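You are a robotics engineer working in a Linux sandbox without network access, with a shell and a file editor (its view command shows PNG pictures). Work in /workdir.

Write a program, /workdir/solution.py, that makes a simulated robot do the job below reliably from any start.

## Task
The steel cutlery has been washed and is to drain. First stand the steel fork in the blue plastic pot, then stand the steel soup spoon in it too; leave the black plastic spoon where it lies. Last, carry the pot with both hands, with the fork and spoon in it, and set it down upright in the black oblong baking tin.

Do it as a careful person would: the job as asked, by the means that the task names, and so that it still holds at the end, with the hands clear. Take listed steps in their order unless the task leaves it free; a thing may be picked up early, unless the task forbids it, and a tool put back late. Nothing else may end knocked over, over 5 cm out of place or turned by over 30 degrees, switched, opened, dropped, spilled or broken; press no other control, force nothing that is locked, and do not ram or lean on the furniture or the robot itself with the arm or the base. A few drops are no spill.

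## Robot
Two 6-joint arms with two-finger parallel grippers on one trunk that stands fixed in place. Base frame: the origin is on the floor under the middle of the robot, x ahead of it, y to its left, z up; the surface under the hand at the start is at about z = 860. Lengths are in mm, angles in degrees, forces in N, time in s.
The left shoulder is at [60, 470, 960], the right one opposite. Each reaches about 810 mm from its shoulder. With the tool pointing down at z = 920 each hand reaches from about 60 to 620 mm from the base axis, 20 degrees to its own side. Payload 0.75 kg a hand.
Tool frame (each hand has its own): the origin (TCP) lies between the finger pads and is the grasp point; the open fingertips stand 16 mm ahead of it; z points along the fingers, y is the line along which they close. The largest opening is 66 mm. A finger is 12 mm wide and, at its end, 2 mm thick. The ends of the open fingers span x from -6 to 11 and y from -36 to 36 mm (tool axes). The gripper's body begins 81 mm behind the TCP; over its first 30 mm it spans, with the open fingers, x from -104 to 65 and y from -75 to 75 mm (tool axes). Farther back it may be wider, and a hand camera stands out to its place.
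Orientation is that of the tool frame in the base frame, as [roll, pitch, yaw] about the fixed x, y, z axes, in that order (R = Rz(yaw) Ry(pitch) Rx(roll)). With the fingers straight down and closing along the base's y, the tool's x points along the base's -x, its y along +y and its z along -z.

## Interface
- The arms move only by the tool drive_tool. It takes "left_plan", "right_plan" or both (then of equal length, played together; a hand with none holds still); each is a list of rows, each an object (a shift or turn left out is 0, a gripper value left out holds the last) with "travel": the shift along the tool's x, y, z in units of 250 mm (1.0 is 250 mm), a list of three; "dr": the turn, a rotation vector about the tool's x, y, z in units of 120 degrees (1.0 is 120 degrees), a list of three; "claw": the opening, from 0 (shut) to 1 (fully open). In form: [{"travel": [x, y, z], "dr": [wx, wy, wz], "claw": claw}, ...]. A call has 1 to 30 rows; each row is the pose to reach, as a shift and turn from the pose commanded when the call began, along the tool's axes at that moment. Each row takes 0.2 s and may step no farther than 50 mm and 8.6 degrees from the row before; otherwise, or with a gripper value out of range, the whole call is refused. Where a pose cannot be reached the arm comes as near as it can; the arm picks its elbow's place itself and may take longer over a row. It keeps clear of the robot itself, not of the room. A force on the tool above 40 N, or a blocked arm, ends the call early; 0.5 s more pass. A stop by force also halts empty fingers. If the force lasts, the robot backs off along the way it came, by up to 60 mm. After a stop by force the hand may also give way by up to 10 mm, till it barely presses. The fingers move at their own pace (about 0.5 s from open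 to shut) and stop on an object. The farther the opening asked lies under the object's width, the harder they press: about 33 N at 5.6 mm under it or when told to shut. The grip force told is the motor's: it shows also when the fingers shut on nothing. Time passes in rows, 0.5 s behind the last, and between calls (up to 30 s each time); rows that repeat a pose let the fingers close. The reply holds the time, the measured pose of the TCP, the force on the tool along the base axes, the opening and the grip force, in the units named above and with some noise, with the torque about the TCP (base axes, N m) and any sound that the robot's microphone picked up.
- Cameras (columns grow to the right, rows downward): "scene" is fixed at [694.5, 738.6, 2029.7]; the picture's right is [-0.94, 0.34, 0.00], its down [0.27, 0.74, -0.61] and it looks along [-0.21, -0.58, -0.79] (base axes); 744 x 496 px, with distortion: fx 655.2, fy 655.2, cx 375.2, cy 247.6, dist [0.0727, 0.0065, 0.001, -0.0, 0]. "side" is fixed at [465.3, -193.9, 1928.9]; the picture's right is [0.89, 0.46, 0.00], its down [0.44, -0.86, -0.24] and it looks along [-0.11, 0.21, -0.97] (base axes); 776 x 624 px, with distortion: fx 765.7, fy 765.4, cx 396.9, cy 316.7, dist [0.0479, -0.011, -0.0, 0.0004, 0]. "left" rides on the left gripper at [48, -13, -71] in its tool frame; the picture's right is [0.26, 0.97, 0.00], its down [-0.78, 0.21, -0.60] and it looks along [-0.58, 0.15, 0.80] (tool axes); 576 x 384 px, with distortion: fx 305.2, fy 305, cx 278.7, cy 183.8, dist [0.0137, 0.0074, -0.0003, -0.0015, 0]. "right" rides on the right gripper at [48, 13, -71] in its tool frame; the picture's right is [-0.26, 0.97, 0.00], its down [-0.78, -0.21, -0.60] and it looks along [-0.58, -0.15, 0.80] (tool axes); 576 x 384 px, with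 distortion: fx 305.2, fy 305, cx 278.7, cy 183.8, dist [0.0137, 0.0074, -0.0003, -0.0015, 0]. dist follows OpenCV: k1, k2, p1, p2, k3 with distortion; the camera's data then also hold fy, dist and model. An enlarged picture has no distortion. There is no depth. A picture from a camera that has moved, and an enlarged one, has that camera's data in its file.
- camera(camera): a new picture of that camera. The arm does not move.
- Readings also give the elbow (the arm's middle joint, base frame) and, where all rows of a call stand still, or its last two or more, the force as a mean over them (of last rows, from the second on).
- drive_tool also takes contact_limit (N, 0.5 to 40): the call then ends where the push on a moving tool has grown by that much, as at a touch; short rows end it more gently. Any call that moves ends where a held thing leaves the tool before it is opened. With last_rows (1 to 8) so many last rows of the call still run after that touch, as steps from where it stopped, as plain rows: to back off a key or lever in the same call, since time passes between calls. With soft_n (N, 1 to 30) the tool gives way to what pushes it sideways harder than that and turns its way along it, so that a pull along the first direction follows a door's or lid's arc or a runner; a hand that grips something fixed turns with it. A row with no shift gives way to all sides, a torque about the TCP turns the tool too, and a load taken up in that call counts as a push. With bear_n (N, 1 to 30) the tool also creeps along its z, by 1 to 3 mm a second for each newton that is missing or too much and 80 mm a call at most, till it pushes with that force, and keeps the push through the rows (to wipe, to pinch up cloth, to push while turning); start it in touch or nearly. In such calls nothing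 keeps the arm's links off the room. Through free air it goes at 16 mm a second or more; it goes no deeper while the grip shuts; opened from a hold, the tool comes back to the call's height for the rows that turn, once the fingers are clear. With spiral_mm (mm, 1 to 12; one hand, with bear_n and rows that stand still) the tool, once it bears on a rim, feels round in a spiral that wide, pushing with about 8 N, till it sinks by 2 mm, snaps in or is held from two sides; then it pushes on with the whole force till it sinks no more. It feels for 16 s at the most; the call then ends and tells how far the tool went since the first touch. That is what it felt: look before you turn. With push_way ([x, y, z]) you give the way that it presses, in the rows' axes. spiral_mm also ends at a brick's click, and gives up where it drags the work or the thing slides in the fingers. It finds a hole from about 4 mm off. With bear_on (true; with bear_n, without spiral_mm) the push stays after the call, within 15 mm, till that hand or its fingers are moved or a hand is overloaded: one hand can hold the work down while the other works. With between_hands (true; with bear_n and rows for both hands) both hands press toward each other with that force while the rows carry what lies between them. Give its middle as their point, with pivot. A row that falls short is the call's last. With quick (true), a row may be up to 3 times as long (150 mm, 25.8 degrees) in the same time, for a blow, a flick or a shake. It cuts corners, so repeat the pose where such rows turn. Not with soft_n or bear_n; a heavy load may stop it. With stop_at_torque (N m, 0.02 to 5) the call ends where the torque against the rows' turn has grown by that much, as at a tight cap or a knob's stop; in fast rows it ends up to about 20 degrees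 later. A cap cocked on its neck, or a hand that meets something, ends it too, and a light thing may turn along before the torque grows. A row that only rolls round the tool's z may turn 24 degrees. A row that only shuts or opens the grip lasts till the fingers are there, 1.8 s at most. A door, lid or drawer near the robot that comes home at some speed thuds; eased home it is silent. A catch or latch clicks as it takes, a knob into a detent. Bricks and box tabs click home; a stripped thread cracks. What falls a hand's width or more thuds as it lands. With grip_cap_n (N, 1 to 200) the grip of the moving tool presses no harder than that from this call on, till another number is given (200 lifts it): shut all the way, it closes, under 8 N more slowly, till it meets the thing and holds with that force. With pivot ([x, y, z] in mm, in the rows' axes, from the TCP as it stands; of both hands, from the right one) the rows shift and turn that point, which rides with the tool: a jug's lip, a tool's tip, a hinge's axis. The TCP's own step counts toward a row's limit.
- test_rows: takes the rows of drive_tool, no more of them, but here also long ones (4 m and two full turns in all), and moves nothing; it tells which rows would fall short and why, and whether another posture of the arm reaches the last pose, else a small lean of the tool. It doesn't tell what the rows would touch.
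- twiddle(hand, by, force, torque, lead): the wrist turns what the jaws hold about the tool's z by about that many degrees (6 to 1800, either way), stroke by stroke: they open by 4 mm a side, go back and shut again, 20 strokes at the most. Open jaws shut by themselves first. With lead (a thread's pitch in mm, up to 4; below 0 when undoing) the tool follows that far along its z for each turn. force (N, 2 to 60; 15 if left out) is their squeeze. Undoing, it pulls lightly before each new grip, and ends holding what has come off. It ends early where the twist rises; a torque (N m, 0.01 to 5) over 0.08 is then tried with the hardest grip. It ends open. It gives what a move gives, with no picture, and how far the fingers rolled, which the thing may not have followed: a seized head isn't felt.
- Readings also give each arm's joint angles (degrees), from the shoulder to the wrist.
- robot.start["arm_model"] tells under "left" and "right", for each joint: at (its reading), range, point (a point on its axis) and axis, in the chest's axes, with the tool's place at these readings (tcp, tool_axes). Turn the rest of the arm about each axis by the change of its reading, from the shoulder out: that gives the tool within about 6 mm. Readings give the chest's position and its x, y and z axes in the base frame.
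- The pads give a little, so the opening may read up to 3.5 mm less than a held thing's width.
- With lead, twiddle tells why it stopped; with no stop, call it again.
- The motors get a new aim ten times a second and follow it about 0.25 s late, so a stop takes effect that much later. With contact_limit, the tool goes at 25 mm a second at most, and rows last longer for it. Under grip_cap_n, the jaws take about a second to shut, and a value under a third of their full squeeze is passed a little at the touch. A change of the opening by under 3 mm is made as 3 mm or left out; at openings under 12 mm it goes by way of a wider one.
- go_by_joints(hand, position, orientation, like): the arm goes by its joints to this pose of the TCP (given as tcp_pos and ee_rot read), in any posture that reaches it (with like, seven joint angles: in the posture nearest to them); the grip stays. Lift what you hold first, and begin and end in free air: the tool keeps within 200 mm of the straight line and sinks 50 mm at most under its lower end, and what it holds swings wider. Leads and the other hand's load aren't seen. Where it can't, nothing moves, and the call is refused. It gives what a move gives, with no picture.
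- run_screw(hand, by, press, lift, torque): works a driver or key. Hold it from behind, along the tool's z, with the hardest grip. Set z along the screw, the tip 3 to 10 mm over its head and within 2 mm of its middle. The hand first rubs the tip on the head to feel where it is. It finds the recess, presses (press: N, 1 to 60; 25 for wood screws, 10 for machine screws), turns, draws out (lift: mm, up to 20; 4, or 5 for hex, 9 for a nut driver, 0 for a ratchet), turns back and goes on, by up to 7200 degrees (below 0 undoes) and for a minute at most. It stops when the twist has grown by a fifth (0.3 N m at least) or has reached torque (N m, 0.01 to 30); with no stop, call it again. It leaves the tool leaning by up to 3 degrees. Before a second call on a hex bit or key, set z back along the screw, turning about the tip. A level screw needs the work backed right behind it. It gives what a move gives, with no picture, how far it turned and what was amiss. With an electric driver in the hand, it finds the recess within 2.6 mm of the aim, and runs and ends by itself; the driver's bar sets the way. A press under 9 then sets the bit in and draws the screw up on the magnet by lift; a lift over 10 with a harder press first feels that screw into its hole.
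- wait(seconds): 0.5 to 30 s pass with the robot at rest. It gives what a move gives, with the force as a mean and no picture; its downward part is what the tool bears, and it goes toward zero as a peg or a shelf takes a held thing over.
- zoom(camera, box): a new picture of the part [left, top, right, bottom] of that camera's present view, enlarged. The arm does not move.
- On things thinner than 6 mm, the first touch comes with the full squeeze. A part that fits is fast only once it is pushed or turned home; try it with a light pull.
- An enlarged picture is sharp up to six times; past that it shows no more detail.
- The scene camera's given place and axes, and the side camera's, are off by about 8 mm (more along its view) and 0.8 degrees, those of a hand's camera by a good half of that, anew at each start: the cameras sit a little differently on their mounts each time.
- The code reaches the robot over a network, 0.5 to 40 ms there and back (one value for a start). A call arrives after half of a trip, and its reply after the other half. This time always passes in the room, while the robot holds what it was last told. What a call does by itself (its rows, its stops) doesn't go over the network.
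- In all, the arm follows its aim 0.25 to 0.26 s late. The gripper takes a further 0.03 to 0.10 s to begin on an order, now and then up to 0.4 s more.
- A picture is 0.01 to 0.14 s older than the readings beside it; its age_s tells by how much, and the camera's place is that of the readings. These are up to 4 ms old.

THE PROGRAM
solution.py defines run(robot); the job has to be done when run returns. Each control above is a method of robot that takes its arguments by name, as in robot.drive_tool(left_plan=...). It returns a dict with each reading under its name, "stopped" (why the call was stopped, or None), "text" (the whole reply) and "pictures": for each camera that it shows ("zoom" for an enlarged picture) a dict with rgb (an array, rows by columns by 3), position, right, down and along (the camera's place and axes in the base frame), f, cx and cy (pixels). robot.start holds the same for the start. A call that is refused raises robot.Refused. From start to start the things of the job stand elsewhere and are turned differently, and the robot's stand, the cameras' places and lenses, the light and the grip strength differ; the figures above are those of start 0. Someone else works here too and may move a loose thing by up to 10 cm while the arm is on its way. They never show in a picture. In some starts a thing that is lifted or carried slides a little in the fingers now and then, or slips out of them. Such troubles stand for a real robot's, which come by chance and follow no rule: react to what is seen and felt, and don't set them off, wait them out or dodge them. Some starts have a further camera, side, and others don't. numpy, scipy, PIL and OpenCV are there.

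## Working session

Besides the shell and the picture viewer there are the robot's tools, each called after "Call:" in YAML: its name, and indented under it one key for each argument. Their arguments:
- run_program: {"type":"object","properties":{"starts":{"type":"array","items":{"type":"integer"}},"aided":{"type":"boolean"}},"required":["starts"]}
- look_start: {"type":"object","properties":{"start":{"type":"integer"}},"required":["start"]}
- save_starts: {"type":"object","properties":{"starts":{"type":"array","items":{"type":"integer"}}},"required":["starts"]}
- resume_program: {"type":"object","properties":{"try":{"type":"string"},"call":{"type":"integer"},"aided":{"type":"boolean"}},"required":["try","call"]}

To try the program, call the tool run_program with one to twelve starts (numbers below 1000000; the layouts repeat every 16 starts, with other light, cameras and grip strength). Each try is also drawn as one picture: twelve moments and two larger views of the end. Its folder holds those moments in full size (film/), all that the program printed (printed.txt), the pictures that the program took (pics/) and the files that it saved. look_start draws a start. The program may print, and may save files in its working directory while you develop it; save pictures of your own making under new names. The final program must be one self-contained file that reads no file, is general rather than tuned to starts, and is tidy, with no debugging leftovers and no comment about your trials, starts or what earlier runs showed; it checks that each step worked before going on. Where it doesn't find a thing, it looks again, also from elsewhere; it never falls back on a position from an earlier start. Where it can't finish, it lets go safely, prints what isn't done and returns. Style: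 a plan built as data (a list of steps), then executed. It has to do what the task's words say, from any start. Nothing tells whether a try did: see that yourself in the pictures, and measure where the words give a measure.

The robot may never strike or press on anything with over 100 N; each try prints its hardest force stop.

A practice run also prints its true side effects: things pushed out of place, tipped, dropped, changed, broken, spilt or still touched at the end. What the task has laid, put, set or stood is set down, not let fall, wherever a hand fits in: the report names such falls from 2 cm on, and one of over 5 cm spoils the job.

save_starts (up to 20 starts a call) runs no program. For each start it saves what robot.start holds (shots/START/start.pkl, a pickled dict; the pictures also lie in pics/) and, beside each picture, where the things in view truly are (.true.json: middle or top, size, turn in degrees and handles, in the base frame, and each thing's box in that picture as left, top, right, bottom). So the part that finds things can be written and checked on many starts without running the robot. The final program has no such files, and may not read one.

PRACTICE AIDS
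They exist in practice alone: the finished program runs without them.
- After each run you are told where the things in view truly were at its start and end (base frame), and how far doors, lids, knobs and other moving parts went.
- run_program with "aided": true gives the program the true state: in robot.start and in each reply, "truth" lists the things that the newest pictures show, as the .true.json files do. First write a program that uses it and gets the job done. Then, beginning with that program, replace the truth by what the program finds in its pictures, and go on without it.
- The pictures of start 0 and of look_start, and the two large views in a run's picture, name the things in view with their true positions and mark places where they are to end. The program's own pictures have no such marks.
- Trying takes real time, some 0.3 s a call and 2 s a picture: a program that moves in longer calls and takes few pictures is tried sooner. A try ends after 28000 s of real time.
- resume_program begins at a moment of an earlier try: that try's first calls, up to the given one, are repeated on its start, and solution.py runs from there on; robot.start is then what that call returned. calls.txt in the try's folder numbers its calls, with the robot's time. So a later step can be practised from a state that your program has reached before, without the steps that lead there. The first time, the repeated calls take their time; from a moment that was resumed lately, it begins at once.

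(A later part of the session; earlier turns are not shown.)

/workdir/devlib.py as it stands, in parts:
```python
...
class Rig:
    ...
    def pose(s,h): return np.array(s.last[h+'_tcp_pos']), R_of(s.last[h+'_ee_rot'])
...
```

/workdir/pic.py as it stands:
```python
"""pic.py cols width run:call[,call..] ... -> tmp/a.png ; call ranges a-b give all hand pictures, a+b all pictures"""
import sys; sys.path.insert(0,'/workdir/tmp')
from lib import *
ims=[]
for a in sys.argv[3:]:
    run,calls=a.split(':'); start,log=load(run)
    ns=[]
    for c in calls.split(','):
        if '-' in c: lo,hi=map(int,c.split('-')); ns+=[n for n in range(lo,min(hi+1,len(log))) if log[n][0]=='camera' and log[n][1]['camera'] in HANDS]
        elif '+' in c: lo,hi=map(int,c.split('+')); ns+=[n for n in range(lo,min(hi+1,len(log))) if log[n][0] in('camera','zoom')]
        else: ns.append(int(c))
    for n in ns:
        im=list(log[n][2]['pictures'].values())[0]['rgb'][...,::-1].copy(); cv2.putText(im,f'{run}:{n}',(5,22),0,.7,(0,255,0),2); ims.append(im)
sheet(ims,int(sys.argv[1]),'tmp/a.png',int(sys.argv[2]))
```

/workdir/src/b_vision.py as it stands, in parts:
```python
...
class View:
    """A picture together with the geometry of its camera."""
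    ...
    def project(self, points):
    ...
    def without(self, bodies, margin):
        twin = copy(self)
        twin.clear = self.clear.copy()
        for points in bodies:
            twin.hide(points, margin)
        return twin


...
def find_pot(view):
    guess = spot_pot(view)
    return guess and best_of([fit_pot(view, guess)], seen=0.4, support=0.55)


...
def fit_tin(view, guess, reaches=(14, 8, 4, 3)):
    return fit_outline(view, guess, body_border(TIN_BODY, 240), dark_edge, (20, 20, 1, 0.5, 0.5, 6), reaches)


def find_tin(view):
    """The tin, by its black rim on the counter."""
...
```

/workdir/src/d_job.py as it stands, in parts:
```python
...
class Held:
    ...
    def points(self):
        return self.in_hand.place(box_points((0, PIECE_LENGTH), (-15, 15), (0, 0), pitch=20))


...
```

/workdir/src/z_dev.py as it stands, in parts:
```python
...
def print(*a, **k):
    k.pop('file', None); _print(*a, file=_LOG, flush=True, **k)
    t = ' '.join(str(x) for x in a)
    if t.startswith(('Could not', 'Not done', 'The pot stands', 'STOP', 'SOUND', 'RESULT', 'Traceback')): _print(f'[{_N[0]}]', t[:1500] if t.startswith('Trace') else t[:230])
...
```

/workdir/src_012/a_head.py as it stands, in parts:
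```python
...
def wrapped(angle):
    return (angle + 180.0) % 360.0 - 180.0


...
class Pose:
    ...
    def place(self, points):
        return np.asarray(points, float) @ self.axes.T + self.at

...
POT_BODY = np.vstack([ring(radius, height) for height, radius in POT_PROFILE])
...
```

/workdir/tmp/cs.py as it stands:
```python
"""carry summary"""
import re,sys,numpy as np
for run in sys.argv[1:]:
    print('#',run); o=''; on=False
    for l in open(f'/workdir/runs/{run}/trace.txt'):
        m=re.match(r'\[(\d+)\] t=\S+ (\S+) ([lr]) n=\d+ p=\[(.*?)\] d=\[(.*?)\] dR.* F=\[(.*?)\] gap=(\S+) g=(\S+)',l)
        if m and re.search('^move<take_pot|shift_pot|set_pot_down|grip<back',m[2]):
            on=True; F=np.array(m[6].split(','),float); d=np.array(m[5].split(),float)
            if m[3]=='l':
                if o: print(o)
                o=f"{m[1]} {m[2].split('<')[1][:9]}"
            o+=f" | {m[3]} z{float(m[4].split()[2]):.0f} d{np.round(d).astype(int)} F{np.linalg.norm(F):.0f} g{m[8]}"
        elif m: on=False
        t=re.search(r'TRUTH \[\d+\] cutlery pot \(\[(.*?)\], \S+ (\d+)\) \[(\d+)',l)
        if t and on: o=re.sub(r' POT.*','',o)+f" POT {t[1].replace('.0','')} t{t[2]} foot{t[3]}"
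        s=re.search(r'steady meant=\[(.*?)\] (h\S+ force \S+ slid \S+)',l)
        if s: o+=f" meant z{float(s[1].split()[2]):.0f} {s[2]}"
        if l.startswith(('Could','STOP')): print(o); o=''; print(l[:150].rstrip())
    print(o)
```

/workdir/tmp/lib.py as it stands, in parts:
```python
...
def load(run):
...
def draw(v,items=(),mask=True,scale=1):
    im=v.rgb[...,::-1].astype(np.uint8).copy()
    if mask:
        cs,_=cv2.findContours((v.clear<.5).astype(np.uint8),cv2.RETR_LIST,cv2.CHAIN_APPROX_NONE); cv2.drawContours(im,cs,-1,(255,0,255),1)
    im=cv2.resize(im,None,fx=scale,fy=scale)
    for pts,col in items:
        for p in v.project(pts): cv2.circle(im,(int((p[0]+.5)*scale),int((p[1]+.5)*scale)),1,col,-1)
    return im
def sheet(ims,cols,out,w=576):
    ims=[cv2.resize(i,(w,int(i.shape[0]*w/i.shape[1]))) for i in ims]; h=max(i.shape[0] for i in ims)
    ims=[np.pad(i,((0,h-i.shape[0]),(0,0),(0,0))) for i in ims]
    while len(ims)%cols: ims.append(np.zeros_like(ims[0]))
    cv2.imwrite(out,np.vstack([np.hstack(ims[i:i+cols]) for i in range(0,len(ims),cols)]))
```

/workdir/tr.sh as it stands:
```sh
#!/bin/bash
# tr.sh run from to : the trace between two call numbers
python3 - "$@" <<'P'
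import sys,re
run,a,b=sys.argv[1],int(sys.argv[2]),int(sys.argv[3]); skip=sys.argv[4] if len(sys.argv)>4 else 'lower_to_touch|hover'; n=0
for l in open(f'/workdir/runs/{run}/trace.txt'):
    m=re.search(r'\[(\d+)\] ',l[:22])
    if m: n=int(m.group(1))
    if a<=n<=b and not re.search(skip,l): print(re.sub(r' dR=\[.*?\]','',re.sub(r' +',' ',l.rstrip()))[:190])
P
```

Call:
run_program:
  starts: [3,6,10,11,12,13]
  aided: true

```text
start 3: the program ran to its end; ended at 130 s after 98 calls; force stops 0; side effects: none; picture: runs/015_start3/film.png
truly, at the start (base frame, mm): fork middle [309.0, 127.0, 863.0], turned 104.0 degrees; cutlery pot middle [302.0, -37.0, 918.0], turned -100.0 degrees; soup spoon middle [366.0, -187.0, 863.0], turned -35.0 degrees; pie tin middle [646.0, -33.0, 877.0], turned 78.0 degrees; salad spoon middle [380.0, 300.0, 863.0], turned -90.0 degrees
truly, at the end (base frame, mm): fork middle [417.0, -8.0, 864.0], turned -11.0 degrees; cutlery pot middle [300.0, -32.0, 918.0], turned -103.0 degrees; soup spoon middle [366.0, -187.0, 863.0], turned -35.0 degrees; pie tin middle [646.0, -33.0, 877.0], turned 78.0 degrees; salad spoon middle [380.0, 300.0, 863.0], turned -90.0 degrees
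truly, parts that move: utensil drawer slides from 0 (shut) to 351 (open) mm: 0 at the start, 0 to 0 on the way, 0 at the end
[74] Could not stand the fork in the pot: the fork lies beside the pot.
[77] Could not pick up the fork: no hand can get at the handle.
[81] Could not pick up the fork: no hand can get at the handle.
[84] Could not pick up the fork: no hand can get at the handle.
[88] Could not pick up the fork: no hand can get at the handle.
[91] Could not pick up the fork: no hand can get at the handle.
[95] Could not pick up the fork: no hand can get at the handle.
[98] Could not pick up the fork: no hand can get at the handle.
[98] Not done: pick up the fork; stand the fork in the pot; pick up the spoon; stand the spoon in the pot; take the pot in both hands; set the pot down in the tin; see the pot stand in the tin.

start 6: the program ran to its end; ended at 354 s after 301 calls; force stops 0; side effects: none; picture: runs/015_start6/film.png
truly, at the start (base frame, mm): fork middle [258.0, 180.0, 863.0], turned 86.0 degrees; cutlery pot middle [387.0, 50.0, 918.0], turned -90.0 degrees; soup spoon middle [361.0, -145.0, 863.0], turned 75.0 degrees; pie tin middle [575.0, -36.0, 877.0], turned 88.0 degrees; salad spoon middle [357.0, 350.0, 863.0], turned -90.0 degrees; drinking bottle cap middle [600.0, 510.0, 1077.0], turned -90.0 degrees
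truly, at the end (base frame, mm): fork middle [570.0, -24.0, 949.0], turned 177.0 degrees; cutlery pot middle [553.0, -34.0, 922.0], turned -84.0 degrees; soup spoon middle [563.0, -16.0, 946.0], turned -133.0 degrees; pie tin middle [575.0, -36.0, 877.0], turned 88.0 degrees; salad spoon middle [357.0, 350.0, 863.0], turned -90.0 degrees
[40] STOP time: 57.1 | left_tcp_pos: [254.7, 128.8, 1037.7] | left_ee_rot: [-179.9, 0.0, -92.3] | left_contact_force: [1.5, -3.3, 2.6] | left_wrist_torque: [0.15, 0.07, -0.03] | left_finger_gap: 0.0 | left_gripper_force: 21.2 | left_jo
[40] Could not stand the fork in the pot: stopped in row 6 (left hand): the held thing left the tool; the commanded pose is now the measured one.
[41] Could not stand the fork in the pot: the fork is not in the hand.
[301] The pot stands in the tin with the fork and the spoon in it.

start 10: the program ran to its end; ended at 285 s after 249 calls; force stops 0; side effects: none; picture: runs/015_start10/film.png
truly, at the start (base frame, mm): fork middle [303.0, 180.0, 863.0], turned -90.0 degrees; cutlery pot middle [386.0, 129.0, 918.0], turned -17.0 degrees; soup spoon middle [427.0, -106.0, 863.0], turned 92.0 degrees; pie tin middle [605.0, 119.0, 877.0], turned -90.0 degrees; salad spoon middle [333.0, 350.0, 863.0], turned -90.0 degrees
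truly, at the end (base frame, mm): fork middle [574.0, 65.0, 945.0], turned 168.0 degrees; cutlery pot middle [553.0, 58.0, 922.0], turned -28.0 degrees; soup spoon middle [570.0, 60.0, 948.0], turned -162.0 degrees; pie tin middle [605.0, 119.0, 877.0], turned -90.0 degrees; salad spoon middle [333.0, 350.0, 863.0], turned -90.0 degrees
[249] The pot stands in the tin with the fork and the spoon in it.

start 11: the program ran to its end; ended at 278 s after 267 calls; force stops 0; side effects: none; picture: runs/015_start11/film.png
truly, at the start (base frame, mm): fork middle [288.0, 234.0, 863.0], turned -28.0 degrees; cutlery pot middle [275.0, 99.0, 918.0], turned 23.0 degrees; soup spoon middle [320.0, -155.0, 863.0], turned 169.0 degrees; pie tin middle [636.0, 95.0, 877.0], turned -88.0 degrees; salad spoon middle [352.0, 400.0, 863.0], turned -90.0 degrees
truly, at the end (base frame, mm): fork middle [612.0, 44.0, 946.0], turned 147.0 degrees; cutlery pot middle [590.0, 48.0, 922.0], turned 7.0 degrees; soup spoon middle [606.0, 62.0, 945.0], turned -150.0 degrees; pie tin middle [636.0, 95.0, 877.0], turned -88.0 degrees; salad spoon middle [352.0, 400.0, 863.0], turned -90.0 degrees
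truly, parts that move: cutlery drawer slides from 0 (shut) to 351 (open) mm: 0 at the start, 0 to 0 on the way, 0 at the end; utensil drawer slides from 0 (shut) to 351 (open) mm: 0 at the start, 0 to 0 on the way, 0 at the end
[216] Could not set the pot down in the tin: the tin has been moved.
[267] The pot stands in the tin with the fork and the spoon in it.

start 12: the program ran to its end; ended at 286 s after 258 calls; force stops 0; side effects: none; picture: runs/015_start12/film.png
truly, at the start (base frame, mm): fork middle [294.0, 230.0, 863.0], turned -90.0 degrees; cutlery pot middle [381.0, 177.0, 918.0], turned -123.0 degrees; soup spoon middle [271.0, -64.0, 863.0], turned -112.0 degrees; pie tin middle [632.0, 204.0, 877.0], turned -82.0 degrees; salad spoon middle [324.0, 400.0, 863.0], turned -90.0 degrees
truly, at the end (base frame, mm): fork middle [605.0, 99.0, 947.0], turned 137.0 degrees; cutlery pot middle [585.0, 112.0, 922.0], turned -153.0 degrees; soup spoon middle [595.0, 95.0, 947.0], turned 139.0 degrees; pie tin middle [632.0, 204.0, 877.0], turned -82.0 degrees; salad spoon middle [324.0, 400.0, 863.0], turned -90.0 degrees
[258] The pot stands in the tin with the fork and the spoon in it.

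start 13: the program ran to its end; ended at 296 s after 259 calls; force stops 0; side effects: none; picture: runs/015_start13/film.png
truly, at the start (base frame, mm): fork middle [290.0, 156.0, 863.0], turned 10.0 degrees; cutlery pot middle [353.0, 50.0, 918.0], turned -90.0 degrees; soup spoon middle [291.0, -184.0, 863.0], turned -104.0 degrees; pie tin middle [603.0, 39.0, 877.0], turned 86.0 degrees; salad spoon middle [323.0, 350.0, 863.0], turned -90.0 degrees
truly, at the end (base frame, mm): fork middle [568.0, 0.0, 946.0], turned 153.0 degrees; cutlery pot middle [546.0, 1.0, 922.0], turned -94.0 degrees; soup spoon middle [559.0, 18.0, 945.0], turned -146.0 degrees; pie tin middle [603.0, 39.0, 877.0], turned 86.0 degrees; salad spoon middle [323.0, 350.0, 863.0], turned -90.0 degrees
truly, parts that move: utensil drawer slides from 0 (shut) to 351 (open) mm: 0 at the start, 0 to 0 on the way, 0 at the end; cutlery drawer slides from 0 (shut) to 351 (open) mm: 0 at the start, 0 to 0 on the way, 0 at the end
[202] Could not set the pot down in the tin: the tin has been moved.
[259] The pot stands in the tin with the fork and the spoon in it.
```

```bash
cd /workdir && ./tr.sh 015_start3 30 78 'hover'; python3 pic.py 3 576 015_start3:36-70
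```

```text
[34] t=51.8 grip<pick_up l n=7 p=[323.5 80.3 873.1] d=[ 1.2 -1.2 0.9] F=[1.7, -2.3, 8.9] gap=11.4 g=33.1
[35] t=54.0 move<pick_up l n=8 p=[322.2 82. 940.4] d=[-0.1 0.5 -1.8] F=[1.4, -0.1, -9.0] gap=11.4 g=33.2
== stand the fork in the pot
[36] t=55.9 grip<stand_in_pot l n=7 p=[322.3 81.5 941.4] d=[ 0. 0. -0.8] F=[1.2, -2.2, -8.1] gap=11.4 g=33.3
[37] t=57.9 move<rise<stand_in_pot l n=7 p=[ 322.6 80.8 1059.3] d=[ 0.3 -0.7 -0.7] F=[-9.8, 14.1, -8.3] gap=11.6 g=33.0
 TRUTH [38] fork ([309.0, 127.0, 1049.0], 102.0, 1) [1043.0, 1054.0]
 [38] best_of look_at_load 0.45/1.00 0.43/0.99 0.45/0.91 [] -> <[ 330. 32.3 1046.1] h98 t2.9>
 [38] pot_lookout [] -> <[ 178.5 100. 1159.8] h-1 t138.5>
[39] t=64.7 travel<stand_in_pot l n=30 p=[ 248.4 85.8 1092.7] d=[ 69.9 -14.2 -67.1] F=[6.7, -18.3, 7.6] gap=12.2 g=32.4
[40] t=71.2 travel<stand_in_pot l n=30 p=[ 178.4 99.2 1158.4] d=[-0.1 -0.8 -1.4] F=[1.4, -17.7, 7.2] gap=12.2 g=33.2
[41] t=72.2 travel<stand_in_pot l n=2 p=[ 178.3 99.5 1158.4] d=[-0.2 -0.5 -1.4] F=[0.9, -16.5, 5.2] gap=12.2 g=33.1
 TRUTH [42] fork ([226.0, 106.0, 1086.0], 0.0, 119) [1001.0, 1172.0]
 [42] best_of look_at_load 0.46/0.00 0.43/0.00 0.40/0.00 [] -> None
 [42] best_of pot_near 1.00/1.00 1.00/1.00 1.00/1.00 [] -> <[319.6 -43.6 875.2] h-0 t4.0>
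 [42] pot_mismatch [] -> 0.00
[43] t=75.5 move<settle<stand_in_pot l n=13 p=[ 337.5 -47.1 1147.9] d=[-1.3 0.4 -1.9] F=[-4.7, 22.6, -5.1] gap=12.2 g=33.7
 TRUTH [44] fork ([429.0, -34.0, 1120.0], 0.0, 160) [1084.0, 1156.0]
 [44] best_of look_at_load 0.45/0.26 0.44/0.14 0.42/0.24 [] -> None
 [44] pot_by_rim [] -> None
 [44] pot_mismatch [] -> 0.08
[45] t=77.7 move<settle<stand_in_pot l n=7 p=[ 338.8 -46.7 1102.3] d=[-0. 0.8 -0.5] F=[-1.2, -2.0, 4.7] gap=12.2 g=32.6
 TRUTH [46] fork ([431.0, -30.0, 1075.0], 1.0, 161) [1040.0, 1110.0]
 [46] best_of look_at_load 0.52/0.19 0.43/0.15 0.48/0.15 [] -> None
 [46] pot_by_rim [] -> <[297. -40.5 874. ] h0 t0.1>
 [46] pot_mismatch [] -> 0.00
[47] t=80.5 move<stand_in_pot l n=10 p=[ 325.9 -40.8 1030.7] d=[ 0.5 0.2 -0.7] F=[1.6, -1.2, 4.2] gap=12.2 g=33.1
[48] t=81.4 move<lower_to_touch<stand_in_pot l n=2 p=[ 325.3 -41. 1028.7] d=[-0.1 0. -1.1] F=[2.0, -2.6, 5.5] gap=12.2 g=32.5
[49] t=82.3 move<lower_to_touch<stand_in_pot l n=2 p=[ 325.2 -41. 1025.7] d=[-0.2 0. -2.5] F=[0.7, 2.8, 3.3] gap=12.2 g=33.6
[50] t=83.3 move<lower_to_touch<stand_in_pot l n=2 p=[ 325.3 -40.7 1025. ] d=[-0.1 0.3 -1.6] F=[1.8, -3.0, 3.8] gap=12.2 g=32.6
[51] t=84.2 move<lower_to_touch<stand_in_pot l n=2 p=[ 325.3 -41. 1023.5] d=[-0.1 0. -1.5] F=[0.2, 1.7, 4.0] gap=12.2 g=33.0
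[52] t=85.2 move<lower_to_touch<stand_in_pot l n=2 p=[ 325.4 -40.6 1022.2] d=[ 0. 0.4 -1.2] F=[2.4, -3.0, 5.1] gap=12.2 g=33.3
[53] t=86.2 move<lower_to_touch<stand_in_pot l n=2 p=[ 325.1 -40.6 1020.7] d=[-0.3 0.4 -1.1] F=[0.5, 1.8, 3.8] gap=12.2 g=33.1
[54] t=87.1 move<lower_to_touch<stand_in_pot l n=2 p=[ 325. -40.8 1019.2] d=[-0.4 0.2 -1. ] F=[-0.2, -2.2, 3.9] gap=12.2 g=33.0
[55] t=88.1 move<lower_to_touch<stand_in_pot l n=2 p=[ 325. -40.7 1017.8] d=[-0.4 0.3 -0.8] F=[-0.5, -3.2, 4.4] gap=12.2 g=33.3
[56] t=89.0 move<lower_to_touch<stand_in_pot l n=2 p=[ 324.9 -40.7 1016.2] d=[-0.5 0.3 -0.8] F=[0.2, -2.5, 3.8] gap=12.2 g=33.5
[57] t=90.0 move<lower_to_touch<stand_in_pot l n=2 p=[ 324.9 -40.7 1014.4] d=[-0.5 0.3 -1. ] F=[0.7, 1.2, 4.6] gap=12.2 g=33.1
[58] t=90.9 move<lower_to_touch<stand_in_pot l n=2 p=[ 324.9 -40.9 1012.2] d=[-0.5 0.1 -1.6] F=[0.5, 0.4, 4.0] gap=12.2 g=33.3
[59] t=91.9 move<lower_to_touch<stand_in_pot l n=2 p=[ 324.9 -40.8 1011.8] d=[-0.5 0.2 -0.4] F=[-0.1, -2.4, 4.9] gap=12.2 g=32.8
[60] t=92.8 move<lower_to_touch<stand_in_pot l n=2 p=[ 324.9 -40.9 1010.2] d=[-0.5 0.1 -0.4] F=[0.5, -2.3, 4.2] gap=12.2 g=33.2
[61] t=93.8 move<lower_to_touch<stand_in_pot l n=2 p=[ 324.7 -40.9 1009.3] d=[-0.7 0.1 0.3] F=[0.1, -2.3, 4.5] gap=12.2 g=33.1
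[62] t=94.7 move<lower_to_touch<stand_in_pot l n=2 p=[ 324.7 -41.1 1009.3] d=[-0.7 -0.1 1.9] F=[-0.4, -2.2, 6.6] gap=12.2 g=33.0
[63] t=95.7 move<lower_to_touch<stand_in_pot l n=2 p=[ 324.7 -41.2 1009.4] d=[-0.7 -0.2 3.6] F=[-0.3, -0.6, 8.6] gap=12.2 g=33.0
 TRUTH [64] fork ([417.0, -18.0, 984.0], 2.0, 161) [949.0, 1018.0]
 [64] best_of look_at_load 0.46/0.18 0.41/0.16 0.41/0.21 [] -> None
 [64] pot_mismatch [] -> 0.00
[65] t=97.9 grip<stand_in_pot l n=7 p=[ 324.8 -41.4 1009.4] d=[-0.6 -0.4 3.6] F=[0.1, 1.0, 7.0] gap=36.2 g=0.0
[66] t=100.1 move<stand_in_pot l n=8 p=[ 285.9 -40.9 1048.2] d=[ 0.5 0.1 -2.6] F=[0.7, -1.4, -7.1] gap=66.0 g=0.1
[67] t=101.7 move<stand_in_pot l n=5 p=[ 285.8 -40.6 1118.3] d=[ 0.4 0.4 -2.5] F=[2.3, -2.7, -7.5] gap=66.0 g=0.2
[68] t=108.2 travel<park<survey l n=30 p=[ 128.3 325.7 1076.7] d=[ 8.3 -4.3 1.7] F=[2.3, -9.0, 6.3] gap=66.0 g=0.3
[69] t=109.6 travel<park<survey l n=4 p=[ 120.7 330.1 1075.6] d=[0.7 0.1 0.6] F=[4.4, -8.8, 4.9] gap=66.0 g=0.1
 TRUTH [71] fork ([417.0, -8.0, 864.0], -11.0, 180) [860.0, 867.0]
 TRUTH [71] cutlery pot ([300.0, -32.0, 918.0], -103.0, 0) [860.0, 975.0]
 [72] best_of find_pot 1.00/0.89 [] -> <[300.2 -15. 859.9] h0 t0.0>
 [72] find_pot [] -> <[300.2 -15. 859.9] h0 t0.0>
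 [72] best_of find_tin 0.67/0.89 0.70/0.77 0.70/0.52 0.65/0.37 0.67/0.89 0.69/0.57 0.73/0.24 0.75/0.29 0.70/0.00 0.69/0.57 0.82/0.41 0.93/0.18 0.82/0.40 0.75/0.28 0.79/0.38 [] -> <[646.4 -16
 [73] recognise ['fork'] -> None
 [74] recognise ['fork'] -> <[321. 25.9 855.3] h-11 t3.7>
 [74] survey [] -> {pot: <[300.2 -15. 859.9] h0 t0.0>, tin: <[646.4 -16.2 860.5] h77 t0.6>, fork: <[321. 25.9 855.3] h-11 t3.7>}
Could not stand the fork in the pot: the fork lies beside the pot.
== pick up the fork
 [76] best_of find_pot 1.00/1.00 [] -> <[297.3 -24. 859.9] h-0 t0.1>
 [76] find_pot [] -> <[297.3 -24. 859.9] h-0 t0.1>
 [76] best_of find_tin 1.00/1.00 1.00/0.98 1.00/0.55 1.00/0.38 1.00/0.77 1.00/0.46 1.00/0.38 1.00/0.23 1.00/0.00 1.00/0.50 1.00/0.45 1.00/0.80 1.00/0.22 1.00/0.25 1.00/0.41 [] -> <[641.1 -25
 [77] recognise ['fork'] -> <[317.9 18.1 853.9] h-12 t3.5>
 [77] survey [] -> {pot: <[297.3 -24. 859.9] h-0 t0.1>, tin: <[641.1 -25.7 856.8] h78 t1.9>, fork: <[317.9 18.1 853.9] h-12 t3.5>}
Could not pick up the fork: no hand can get at the handle.
== pick up the fork
```

View /workdir/tmp/a.png

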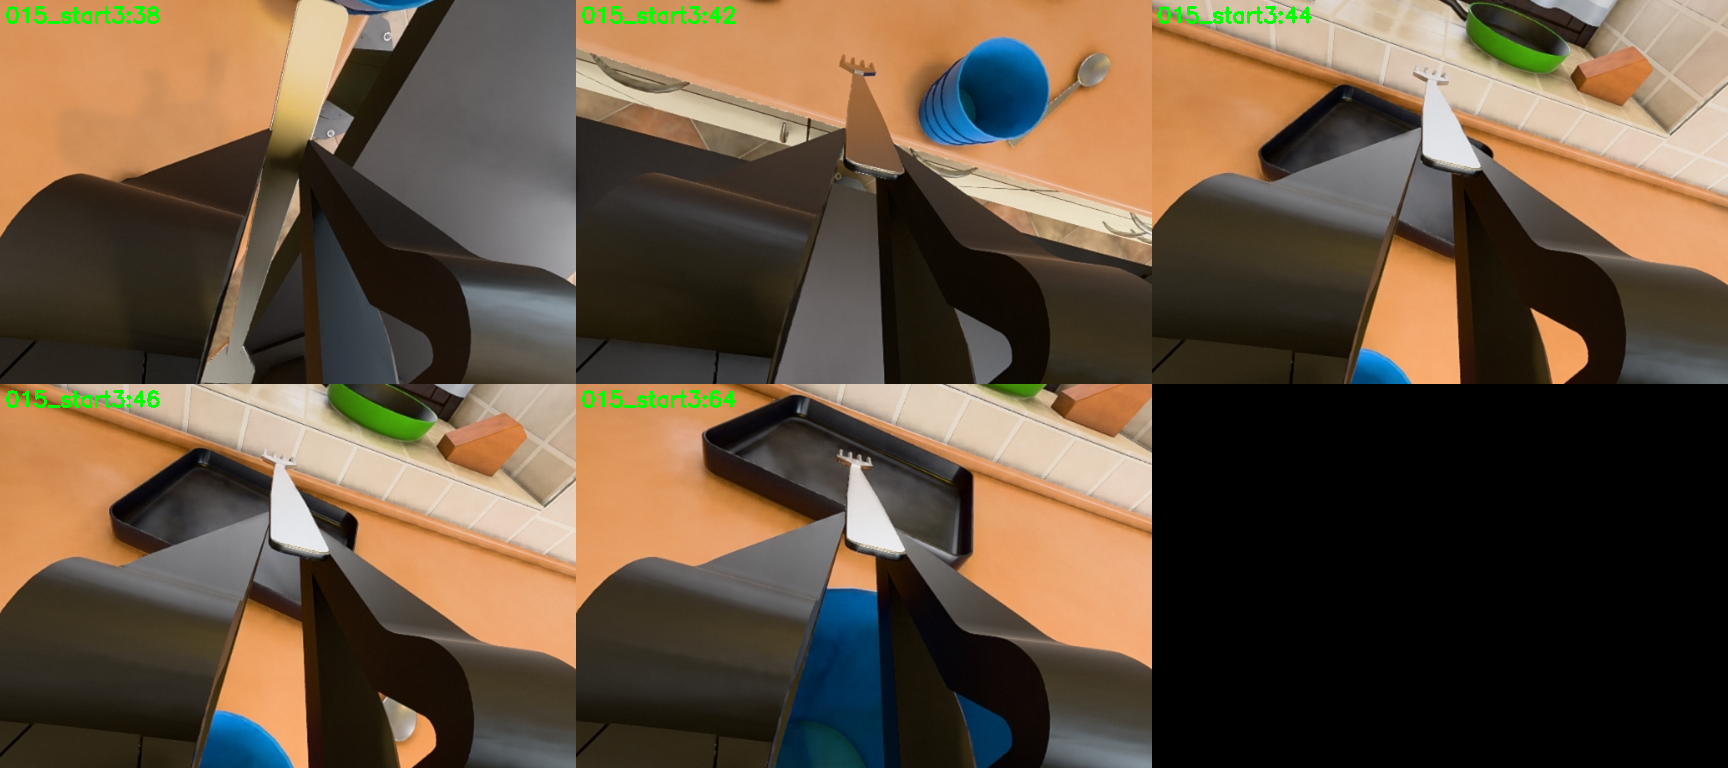

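```bash
cd /workdir && ./tr.sh 015_start11 160 235 'hover|pot_in_cradle|shift_pot|TRUTH.*(fork|spoon|pot)' | grep -v steady | cut -c1-260; grep -n "check_tin" runs/015_start1[13]/trace.txt | cut -c1-250; grep -h "look_at_load" runs/01[125]*/trace.txt | awk '{print $4,$5,$6}' | python3 -c "
import sys
v=sorted(max(float(x.split('/')[1]) for x in l.split()) for l in sys.stdin); print(len(v),v[:30])"
```

```text
 [160] best_of find_tin 1.00/0.84 1.00/0.28 1.00/0.65 1.00/0.33 1.00/0.68 1.00/0.44 1.00/0.43 1.00/0.20 1.00/0.46 1.00/0.45 1.00/0.41 1.00/0.17 1.00/0.40 1.00/0.19 1.00/0.41 [] -> <[640.6 10
 [160] best_of find_tin 1.00/0.55 1.00/0.31 1.00/0.36 1.00/0.72 1.00/0.73 0.85/0.50 1.00/0.17 1.00/0.40 0.79/0.50 0.84/0.50 1.00/0.19 1.00/0.16 1.00/0.00 1.00/0.32 1.00/0.30 [] -> <[648.5 83
[161] t=202.5 move<take_pot l n=5 p=[253.3 149.5 941.2] d=[ 0.8 0.5 -1.2] F=[-5.7, 10.4, 1.4] gap=62.1 g=0.8
[161] t=202.5 move<take_pot r n=5 p=[266.9 53.8 959.6] d=[ 0.9 -0.4 -0.9] F=[-6.0, -15.0, 1.5] gap=62.1 g=0.6
[162] t=203.8 move<take_pot l n=4 p=[253.5 148.9 941.5] d=[ 1. -0.5 -0.9] F=[-4.0, 16.9, 0.2] gap=63.0 g=3.1
[162] t=203.8 move<take_pot r n=4 p=[266.7 54.8 959.9] d=[ 0.6 1. -0.6] F=[-3.4, -20.3, 3.6] gap=63.0 g=3.3
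[163] t=205.1 move<take_pot l n=4 p=[254. 148.5 941.5] d=[ 1.4 -0.3 -0.9] F=[-5.8, 20.5, 1.9] gap=63.0 g=3.3
[163] t=205.1 move<take_pot r n=4 p=[267.3 54.5 960.2] d=[ 1.4 0.1 -0.3] F=[-3.1, -20.3, 4.1] gap=63.3 g=3.5
[164] t=206.4 move<take_pot l n=4 p=[253.8 148.8 941.6] d=[ 1.2 0.2 -0.8] F=[-8.1, 14.9, 5.1] gap=63.0 g=3.3
[164] t=206.4 move<take_pot r n=4 p=[267.5 54.6 960.2] d=[ 1.6 0. -0.3] F=[-2.5, -19.4, 4.4] gap=63.3 g=4.0
== set the pot down in the tin
 [216] best_of check_tin_has_stayed 0.63/0.74 [] -> None
 [216] best_of find_tin 0.67/0.88 0.62/0.88 0.65/0.38 0.68/0.75 0.72/0.38 0.52/0.55 0.52/0.50 0.52/0.51 0.54/0.26 0.55/0.48 0.64/0.66 0.60/0.68 0.62/0.31 0.66/0.64 0.69/0.29 [] -> <[653.7 11
Could not set the pot down in the tin: the tin has been moved.
== set the pot down in the tin
 [226] best_of check_tin_has_stayed 0.65/0.86 [] -> <[653.5 115.8 860.6] h90 t1.1>
 [233] best_of check_tin_has_stayed 0.65/0.87 [] -> <[653.5 115.8 860.6] h90 t1.1>
runs/015_start11/trace.txt:374:   [216] best_of check_tin_has_stayed 0.63/0.74 [] -> None
runs/015_start11/trace.txt:404:   [226] best_of check_tin_has_stayed 0.65/0.86 [] -> <[653.5 115.8 860.6] h90 t1.1>
runs/015_start11/trace.txt:423:   [233] best_of check_tin_has_stayed 0.65/0.87 [] -> <[653.5 115.8 860.6] h90 t1.1>
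runs/015_start11/trace.txt:444:   [240] best_of check_tin_has_stayed 0.64/0.88 [] -> <[653.4 115.9 860.7] h90 t1.2>
runs/015_start13/trace.txt:338:   [202] best_of check_tin_has_stayed 0.72/0.82 [] -> None
runs/015_start13/trace.txt:373:   [212] best_of check_tin_has_stayed 0.70/0.85 [] -> <[574.7  38.4 856.6] h87 t2.8>
runs/015_start13/trace.txt:392:   [219] best_of check_tin_has_stayed 0.65/0.87 [] -> <[574.7  38.2 856.8] h87 t2.7>
runs/015_start13/trace.txt:413:   [226] best_of check_tin_has_stayed 0.63/0.85 [] -> <[574.7  38.  857. ] h87 t2.7>
180 [0.0, 0.19, 0.21, 0.26, 0.28, 0.45, 0.5, 0.57, 0.62, 0.64, 0.7, 0.71, 0.72, 0.73, 0.75, 0.76, 0.77, 0.78, 0.78, 0.79, 0.79, 0.79, 0.79, 0.79, 0.79, 0.8, 0.81, 0.81, 0.81, 0.81]
```

```bash
cd /workdir && python3 tmp/cs.py 015_start12 015_start11 | cut -c1-170
```

```text
# 015_start12
165 take_pot | l z955 d[1 2 0] F17 g1.4 | r z966 d[ 2 -3  0] F25 g1.1
166 take_pot | l z955 d[2 0 0] F19 g2.9 | r z966 d[1 0 0] F20 g3.4
167 take_pot | l z955 d[2 0 0] F18 g3.1 | r z966 d[2 0 0] F20 g3.5
168 take_pot | l z955 d[2 0 0] F18 g3.1 | r z966 d[2 0 0] F20 g2.8
169 shift_pot | l z959 d[ 0  0 -3] F19 g2.5 | r z968 d[ 0  0 -6] F14 g3.7 POT 382, 178, 920 t2 foot861 meant z868 h0 force 12.0 slid 1.9
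172 shift_pot | l z968 d[ 0  0 -4] F19 g1.7 | r z977 d[ 0  0 -7] F14 g3.8 POT 382, 178, 929 t2 foot869 meant z875 h0 force 12.0 slid -0.8
175 shift_pot | l z983 d[ 0  0 -2] F16 g3.3 | r z994 d[-1  0 -8] F14 g3.7 POT 382, 179, 945 t1 foot887 meant z888 h0 force 12.0 slid -0.4
178 shift_pot | l z995 d[ 0  0 -3] F14 g4.6 | r z1013 d[-1  0 -5] F15 g5.5 POT 382, 177, 961 t5 foot898 meant z902 h0 force 12.0 slid 0.4
181 shift_pot | l z1008 d[-1  0 -4] F12 g6.8 | r z1030 d[-3  2  0] F12 g14.5 POT 382, 174, 976 t10 foot908 meant z915 h0 force 12.0 slid 3.2
184 shift_pot | l z1009 d[-2  0 -5] F21 g6.8 | r z1031 d[-3  1  3] F25 g13.1 POT 408, 167, 977 t10 foot909 meant z915 h-4 force 12.0 slid 2.6
187 shift_pot | l z1008 d[-2  0 -6] F21 g7.5 | r z1030 d[-1  1  5] F24 g12.8 POT 435, 160, 977 t10 foot909 meant z915 h-7 force 12.0 slid 2.3
190 shift_pot | l z1009 d[-1  1 -7] F23 g6.7 | r z1030 d[-1  1  7] F17 g13.0 POT 460, 152, 977 t10 foot909 meant z915 h-11 force 12.0 slid 3.4
193 shift_pot | l z1011 d[-1  2 -7] F22 g7.4 | r z1025 d[0 0 5] F29 g8.1 POT 485, 147, 975 t4 foot914 meant z915 h-15 force 12.0 slid 3.1
196 shift_pot | l z1013 d[-1  1 -5] F22 g8.5 | r z1020 d[-1  0  2] F29 g7.4 POT 509, 140, 975 t2 foot916 meant z915 h-19 force 12.0 slid 2.1
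199 shift_pot | l z1014 d[-1  0 -4] F23 g7.9 | r z1016 d[-1  0 -1] F29 g6.9 POT 534, 132, 974 t4 foot912 meant z915 h-22 force 12.0 slid 1.9
202 shift_pot | l z1015 d[-2  1 -2] F21 g7.6 | r z1016 d[-1  0 -3] F33 g7.6 POT 560, 124, 975 t5 foot912 meant z915 h-26 force 12.0 slid 1.9
205 shift_pot | l z1015 d[-1  0 -2] F24 g8.3 | r z1015 d[-1  0 -4] F37 g7.5 POT 587, 115, 974 t5 foot912
209 shift_pot | l z1009 d[0 0 0] F11 g7.9 | r z1010 d[-1  0 -4] F8 g7.3 POT 587, 114, 969 t4 foot907 meant z908 h-30 force 8.9 slid 2.1
212 shift_pot | l z1000 d[0 0 0] F12 g7.5 | r z1002 d[ 0  0 -5] F8 g7.6 POT 587, 114, 960 t4 foot899 meant z900 h-30 force 10.9 slid 2.0
216 shift_pot | l z990 d[-1  0  0] F13 g7.8 | r z992 d[ 0  0 -5] F9 g7.5 POT 586, 114, 950 t4 foot889 meant z890 h-30 force 12.0 slid 2.3
219 shift_pot | l z978 d[ 0  0 -1] F14 g7.6 | r z981 d[ 0  0 -7] F9 g8.0 POT 586, 114, 939 t4 foot878
223 shift_pot | l z976 d[-1  0  0] F13 g7.5 | r z977 d[ 0  0 -7] F9 g7.0 POT 586, 115, 936 t4 foot874 meant z876 h-30 force 12.0 slid 1.9
226 shift_pot | l z973 d[0 0 1] F13 g8.1 | r z975 d[ 0  0 -6] F8 g6.9 POT 586, 114, 933 t4 foot872 meant z872 h-30 force 12.0 slid 1.8
229 shift_pot | l z968 d[-1  0  1] F13 g8.3 | r z970 d[ 0  0 -8] F14 g7.7 POT 586, 115, 928 t4 foot867 meant z868 h-30 force 12.0 slid 2.0
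232 shift_pot | l z963 d[0 0 0] F13 g7.9 | r z968 d[ 0  0 -6] F9 g7.8 POT 587, 113, 924 t2 foot865 meant z864 h-30 force 12.0 slid 2.2
235 shift_pot | l z961 d[0 0 2] F15 g7.8 | r z966 d[ 0  0 -4] F11 g7.3 POT 586, 113, 923 t2 foot863 meant z860 h-30 force 12.0 slid 2.2
238 shift_pot | l z960 d[1 1 6] F16 g7.7 | r z966 d[1 0 1] F11 g6.5 POT 587, 113, 922 t1 foot864 meant z856 h-30 force 12.0 slid 2.1
241 shift_pot | l z958 d[ 2  0 10] F16 g9.0 | r z964 d[2 1 7] F14 g6.9 POT 588, 113, 922 t0 foot864 meant z852 h-30 force 12.0 slid 1.5
244 shift_pot | l z955 d[ 3  0 15] F18 g8.9 | r z963 d[ 3  1 15] F13 g7.2 meant z848 h-30 force 12.0 slid -0.4
247 back_away | l z941 d[-1 -1  1] F5 g0.0 | r z949 d[-1  0  1] F5 g0.1
# 015_start11
161 take_pot | l z941 d[ 1  0 -1] F12 g0.8 | r z960 d[ 1  0 -1] F16 g0.6
162 take_pot | l z942 d[ 1  0 -1] F17 g3.1 | r z960 d[ 1  1 -1] F21 g3.3
163 take_pot | l z942 d[ 1  0 -1] F21 g3.3 | r z960 d[1 0 0] F21 g3.5
164 take_pot | l z942 d[ 1  0 -1] F18 g3.3 | r z960 d[2 0 0] F20 g4.0
165 shift_pot | l z948 d[ 1  0 -2] F15 g3.1 | r z962 d[ 0 -1 -6] F14 g3.1 POT 276, 99, 922 t2 foot861 meant z868 h0 force 12.0 slid -0.5
168 shift_pot | l z958 d[ 0  0 -1] F17 g3.4 | r z973 d[ 0 -1 -5] F15 g3.0 POT 275, 98, 931 t2 foot871 meant z875 h0 force 12.0 slid 0.7
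171 shift_pot | l z972 d[1 1 0] F15 g2.8 | r z986 d[-1  0 -6] F14 g3.4 POT 274, 100, 944 t1 foot886 meant z888 h0 force 12.0 slid 0.6
174 shift_pot | l z985 d[ 1  1 -1] F14 g3.2 | r z1001 d[-2  1 -5] F14 g2.6 POT 273, 99, 958 t3 foot897 meant z902 h0 force 12.0 slid 0.6
177 shift_pot | l z1000 d[ 0  1 -1] F14 g3.1 | r z1014 d[-2  0 -5] F12 g3.4 POT 271, 99, 969 t2 foot909 meant z915 h0 force 12.0 slid 2.8
180 shift_pot | l z998 d[-1  0 -4] F19 g3.8 | r z1020 d[-3  1  1] F21 g3.5 POT 297, 92, 969 t7 foot904 meant z915 h-1 force 12.0 slid 4.6
183 shift_pot | l z1002 d[-2  0 -3] F20 g4.2 | r z1018 d[-3  1  0] F24 g3.8 POT 323, 92, 969 t3 foot908 meant z915 h-2 force 12.0 slid 5.3
186 shift_pot | l z1004 d[-2  0 -3] F19 g3.4 | r z1016 d[-2  1 -1] F25 g4.2 POT 349, 90, 969 t1 foot910 meant z915 h-4 force 12.0 slid 5.1
189 shift_pot | l z1006 d[-1  0 -2] F19 g3.8 | r z1016 d[-1  0 -2] F25 g4.1 POT 376, 86, 969 t1 foot910 meant z915 h-5 force 12.0 slid 5.7
192 shift_pot | l z1006 d[-1 -1 -2] F19 g3.6 | r z1017 d[-1  0 -1] F26 g3.3 POT 401, 82, 970 t1 foot911 meant z915 h-6 force 12.0 slid 5.8
195 shift_pot | l z1006 d[-1  0 -3] F20 g3.2 | r z1017 d[-2  0 -1] F27 g3.2 POT 426, 78, 970 t1 foot911 meant z915 h-8 force 12.0 slid 5.7
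198 shift_pot | l z1008 d[-1 -1 -2] F20 g3.6 | r z1015 d[-2  0 -2] F27 g3.1 POT 452, 76, 969 t1 foot911 meant z915 h-9 force 12.0 slid 6.1
201 shift_pot | l z1008 d[-1  0 -2] F19 g3.4 | r z1014 d[-2  1 -4] F27 g3.0 POT 478, 73, 969 t2 foot910 meant z915 h-10 force 12.0 slid 6.0
204 shift_pot | l z1007 d[-2 -1 -4] F21 g3.4 | r z1017 d[-2  0 -2] F28 g2.8 POT 502, 67, 969 t2 foot909 meant z915 h-11 force 12.0 slid 6.4
207 shift_pot | l z1007 d[-2  1 -5] F23 g2.8 | r z1016 d[-2  2 -1] F29 g3.6 POT 528, 66, 968 t2 foot908 meant z915 h-12 force 12.0 slid 6.7
210 shift_pot | l z1009 d[-1  0 -5] F23 g3.3 | r z1016 d[-2  2 -1] F31 g3.7 POT 555, 62, 969 t2 foot909 meant z915 h-14 force 12.0 slid 6.5
213 shift_pot | l z1011 d[-1  0 -5] F26 g3.5 | r z1015 d[-2  1 -1] F33 g3.7 POT 579, 59, 968 t1 foot910 meant z915 h-15 force 12.0 slid 6.7
Could not set the pot down in the tin: the tin has been moved.
217 shift_pot | l z1012 d[-1  0 -4] F27 g3.6 | r z1013 d[-1  0 -2] F31 g3.2 POT 581, 61, 969 t2 foot909 meant z915 h-15 force 12.0 slid 6.4
220 shift_pot | l z1013 d[ 0  0 -3] F21 g3.8 | r z1013 d[ 0  0 -2] F21 g4.2 POT 581, 61, 969 t3 foot908 meant z915 h-15 force 12.0 slid 6.8
223 shift_pot | l z1014 d[-1  1 -2] F29 g3.5 | r z1012 d[-2  2 -3] F33 g3.9 POT 592, 53, 968 t4 foot907
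227 shift_pot | l z1005 d[-1  1 -3] F13 g4.0 | r z1005 d[-1  1 -3] F9 g3.5 POT 591, 50, 960 t2 foot901 meant z908 h-15 force 12.0 slid 7.0
230 shift_pot | l z998 d[-1  1 -3] F14 g4.2 | r z1000 d[-1  1  0] F12 g3.6 POT 591, 49, 954 t1 foot895 meant z900 h-15 force 12.0 slid 7.0
234 shift_pot | l z986 d[-1  1 -5] F14 g4.3 | r z989 d[-1  1  0] F12 g3.5 POT 591, 49, 942 t1 foot884 meant z890 h-15 force 12.0 slid 7.2
237 shift_pot | l z981 d[ 0  0 -2] F14 g3.7 | r z977 d[ 0  1 -2] F11 g3.7 POT 593, 53, 934 t6 foot871 meant z880 h-15 force 12.0 slid 7.3
241 shift_pot | l z974 d[ 0  1 -3] F15 g4.3 | r z973 d[-1  1 -3] F9 g3.2 POT 591, 50, 928 t2 foot869 meant z876 h-15 force 12.0 slid 7.7
244 shift_pot | l z973 d[-1  0 -1] F14 g3.5 | r z971 d[-1  0 -2] F11 g3.4 POT 591, 50, 927 t3 foot867 meant z872 h-15 force 12.0 slid 7.7
247 shift_pot | l z969 d[ 0  0 -1] F14 g4.1 | r z968 d[ 0  0 -1] F10 g3.5 POT 592, 50, 923 t2 foot864 meant z868 h-15 force 12.0 slid 8.0
250 shift_pot | l z967 d[0 0 2] F15 g3.8 | r z968 d[0 0 3] F13 g3.4 POT 592, 49, 922 t1 foot864 meant z864 h-15 force 12.0 slid 7.5
253 shift_pot | l z958 d[ 0  0 -1] F13 g3.7 | r z957 d[ 0  0 -1] F16 g2.6 POT 591, 48, 922 t0 foot864 meant z860 h-15 force 12.0 slid -1.4
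256 back_away | l z955 d[ 0  1 -4] F11 g0.1 | r z956 d[-1  1 -2] F10 g0.0
```

```bash
cd /workdir && cat > tmp/t2.py <<'E'
import sys; sys.path.insert(0,'/workdir/tmp')
from lib import *
ims=[]
for run in sys.argv[1:]:
    start,log=load(run); T={t['name']:t for t in start['truth']}
    for c in ('scene','side'):
        if c not in start['pictures']: continue
        n=[i for i in range(1,min(165,len(log))) if log[i][0]=='camera' and log[i][1]['camera']==c][0]
        v=View(log[n][2]['pictures'][c]); pot=find_pot(v); w=v.without([pot.place(POT_BODY)],4); tin=find_tin(w)
        f=fit_tin(w,tin,(4,3)); t=T['pie tin']; p=T['cutlery pot']
        print(run,c,n,'rel err',(tin.at-pot.at)[:2]-(np.array(t['centre'])-p['centre'])[:2],f.support,tin.at,tin.tilt,wrapped(2*(tin.heading-t['yaw']))/2)
        im=draw(v,[(f.pose.place(f.points[f.met]),(0,255,0)),(f.pose.place(f.points[~f.met]),(0,0,255))],scale=3)
        cx,cy=(v.project(tin.at)*3).astype(int); im=np.pad(im,((400,400),(400,400),(0,0)))[cy+400-330:cy+400+330,cx+400-400:cx+400+400]; ims.append(im)
sheet(ims,2,'tmp/a.png',760)
E
python3 tmp/t2.py 015_start11 015_start13
```

```text
015_start11 scene 5 rel err [2.4 3.1] 0.8416666666666667 [640.5 107.1 859.4] 2.0108233881749666 -0.09516979080501642
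015_start11 side 6 rel err [12.9 -0.2] 0.7375 [648.4  83.5 858.6] 0.11818473141347058 -1.5025133402214692
015_start13 scene 7 rel err [ 8.4 -3.5] 0.8625 [603.2  35.8 858. ] 2.451287948915778 1.5651008168744482
015_start13 side 8 rel err [-2.7 -1.3] 1.0 [601.   39.9 856.1] 1.6894194417825714 -0.3840722867431623
```

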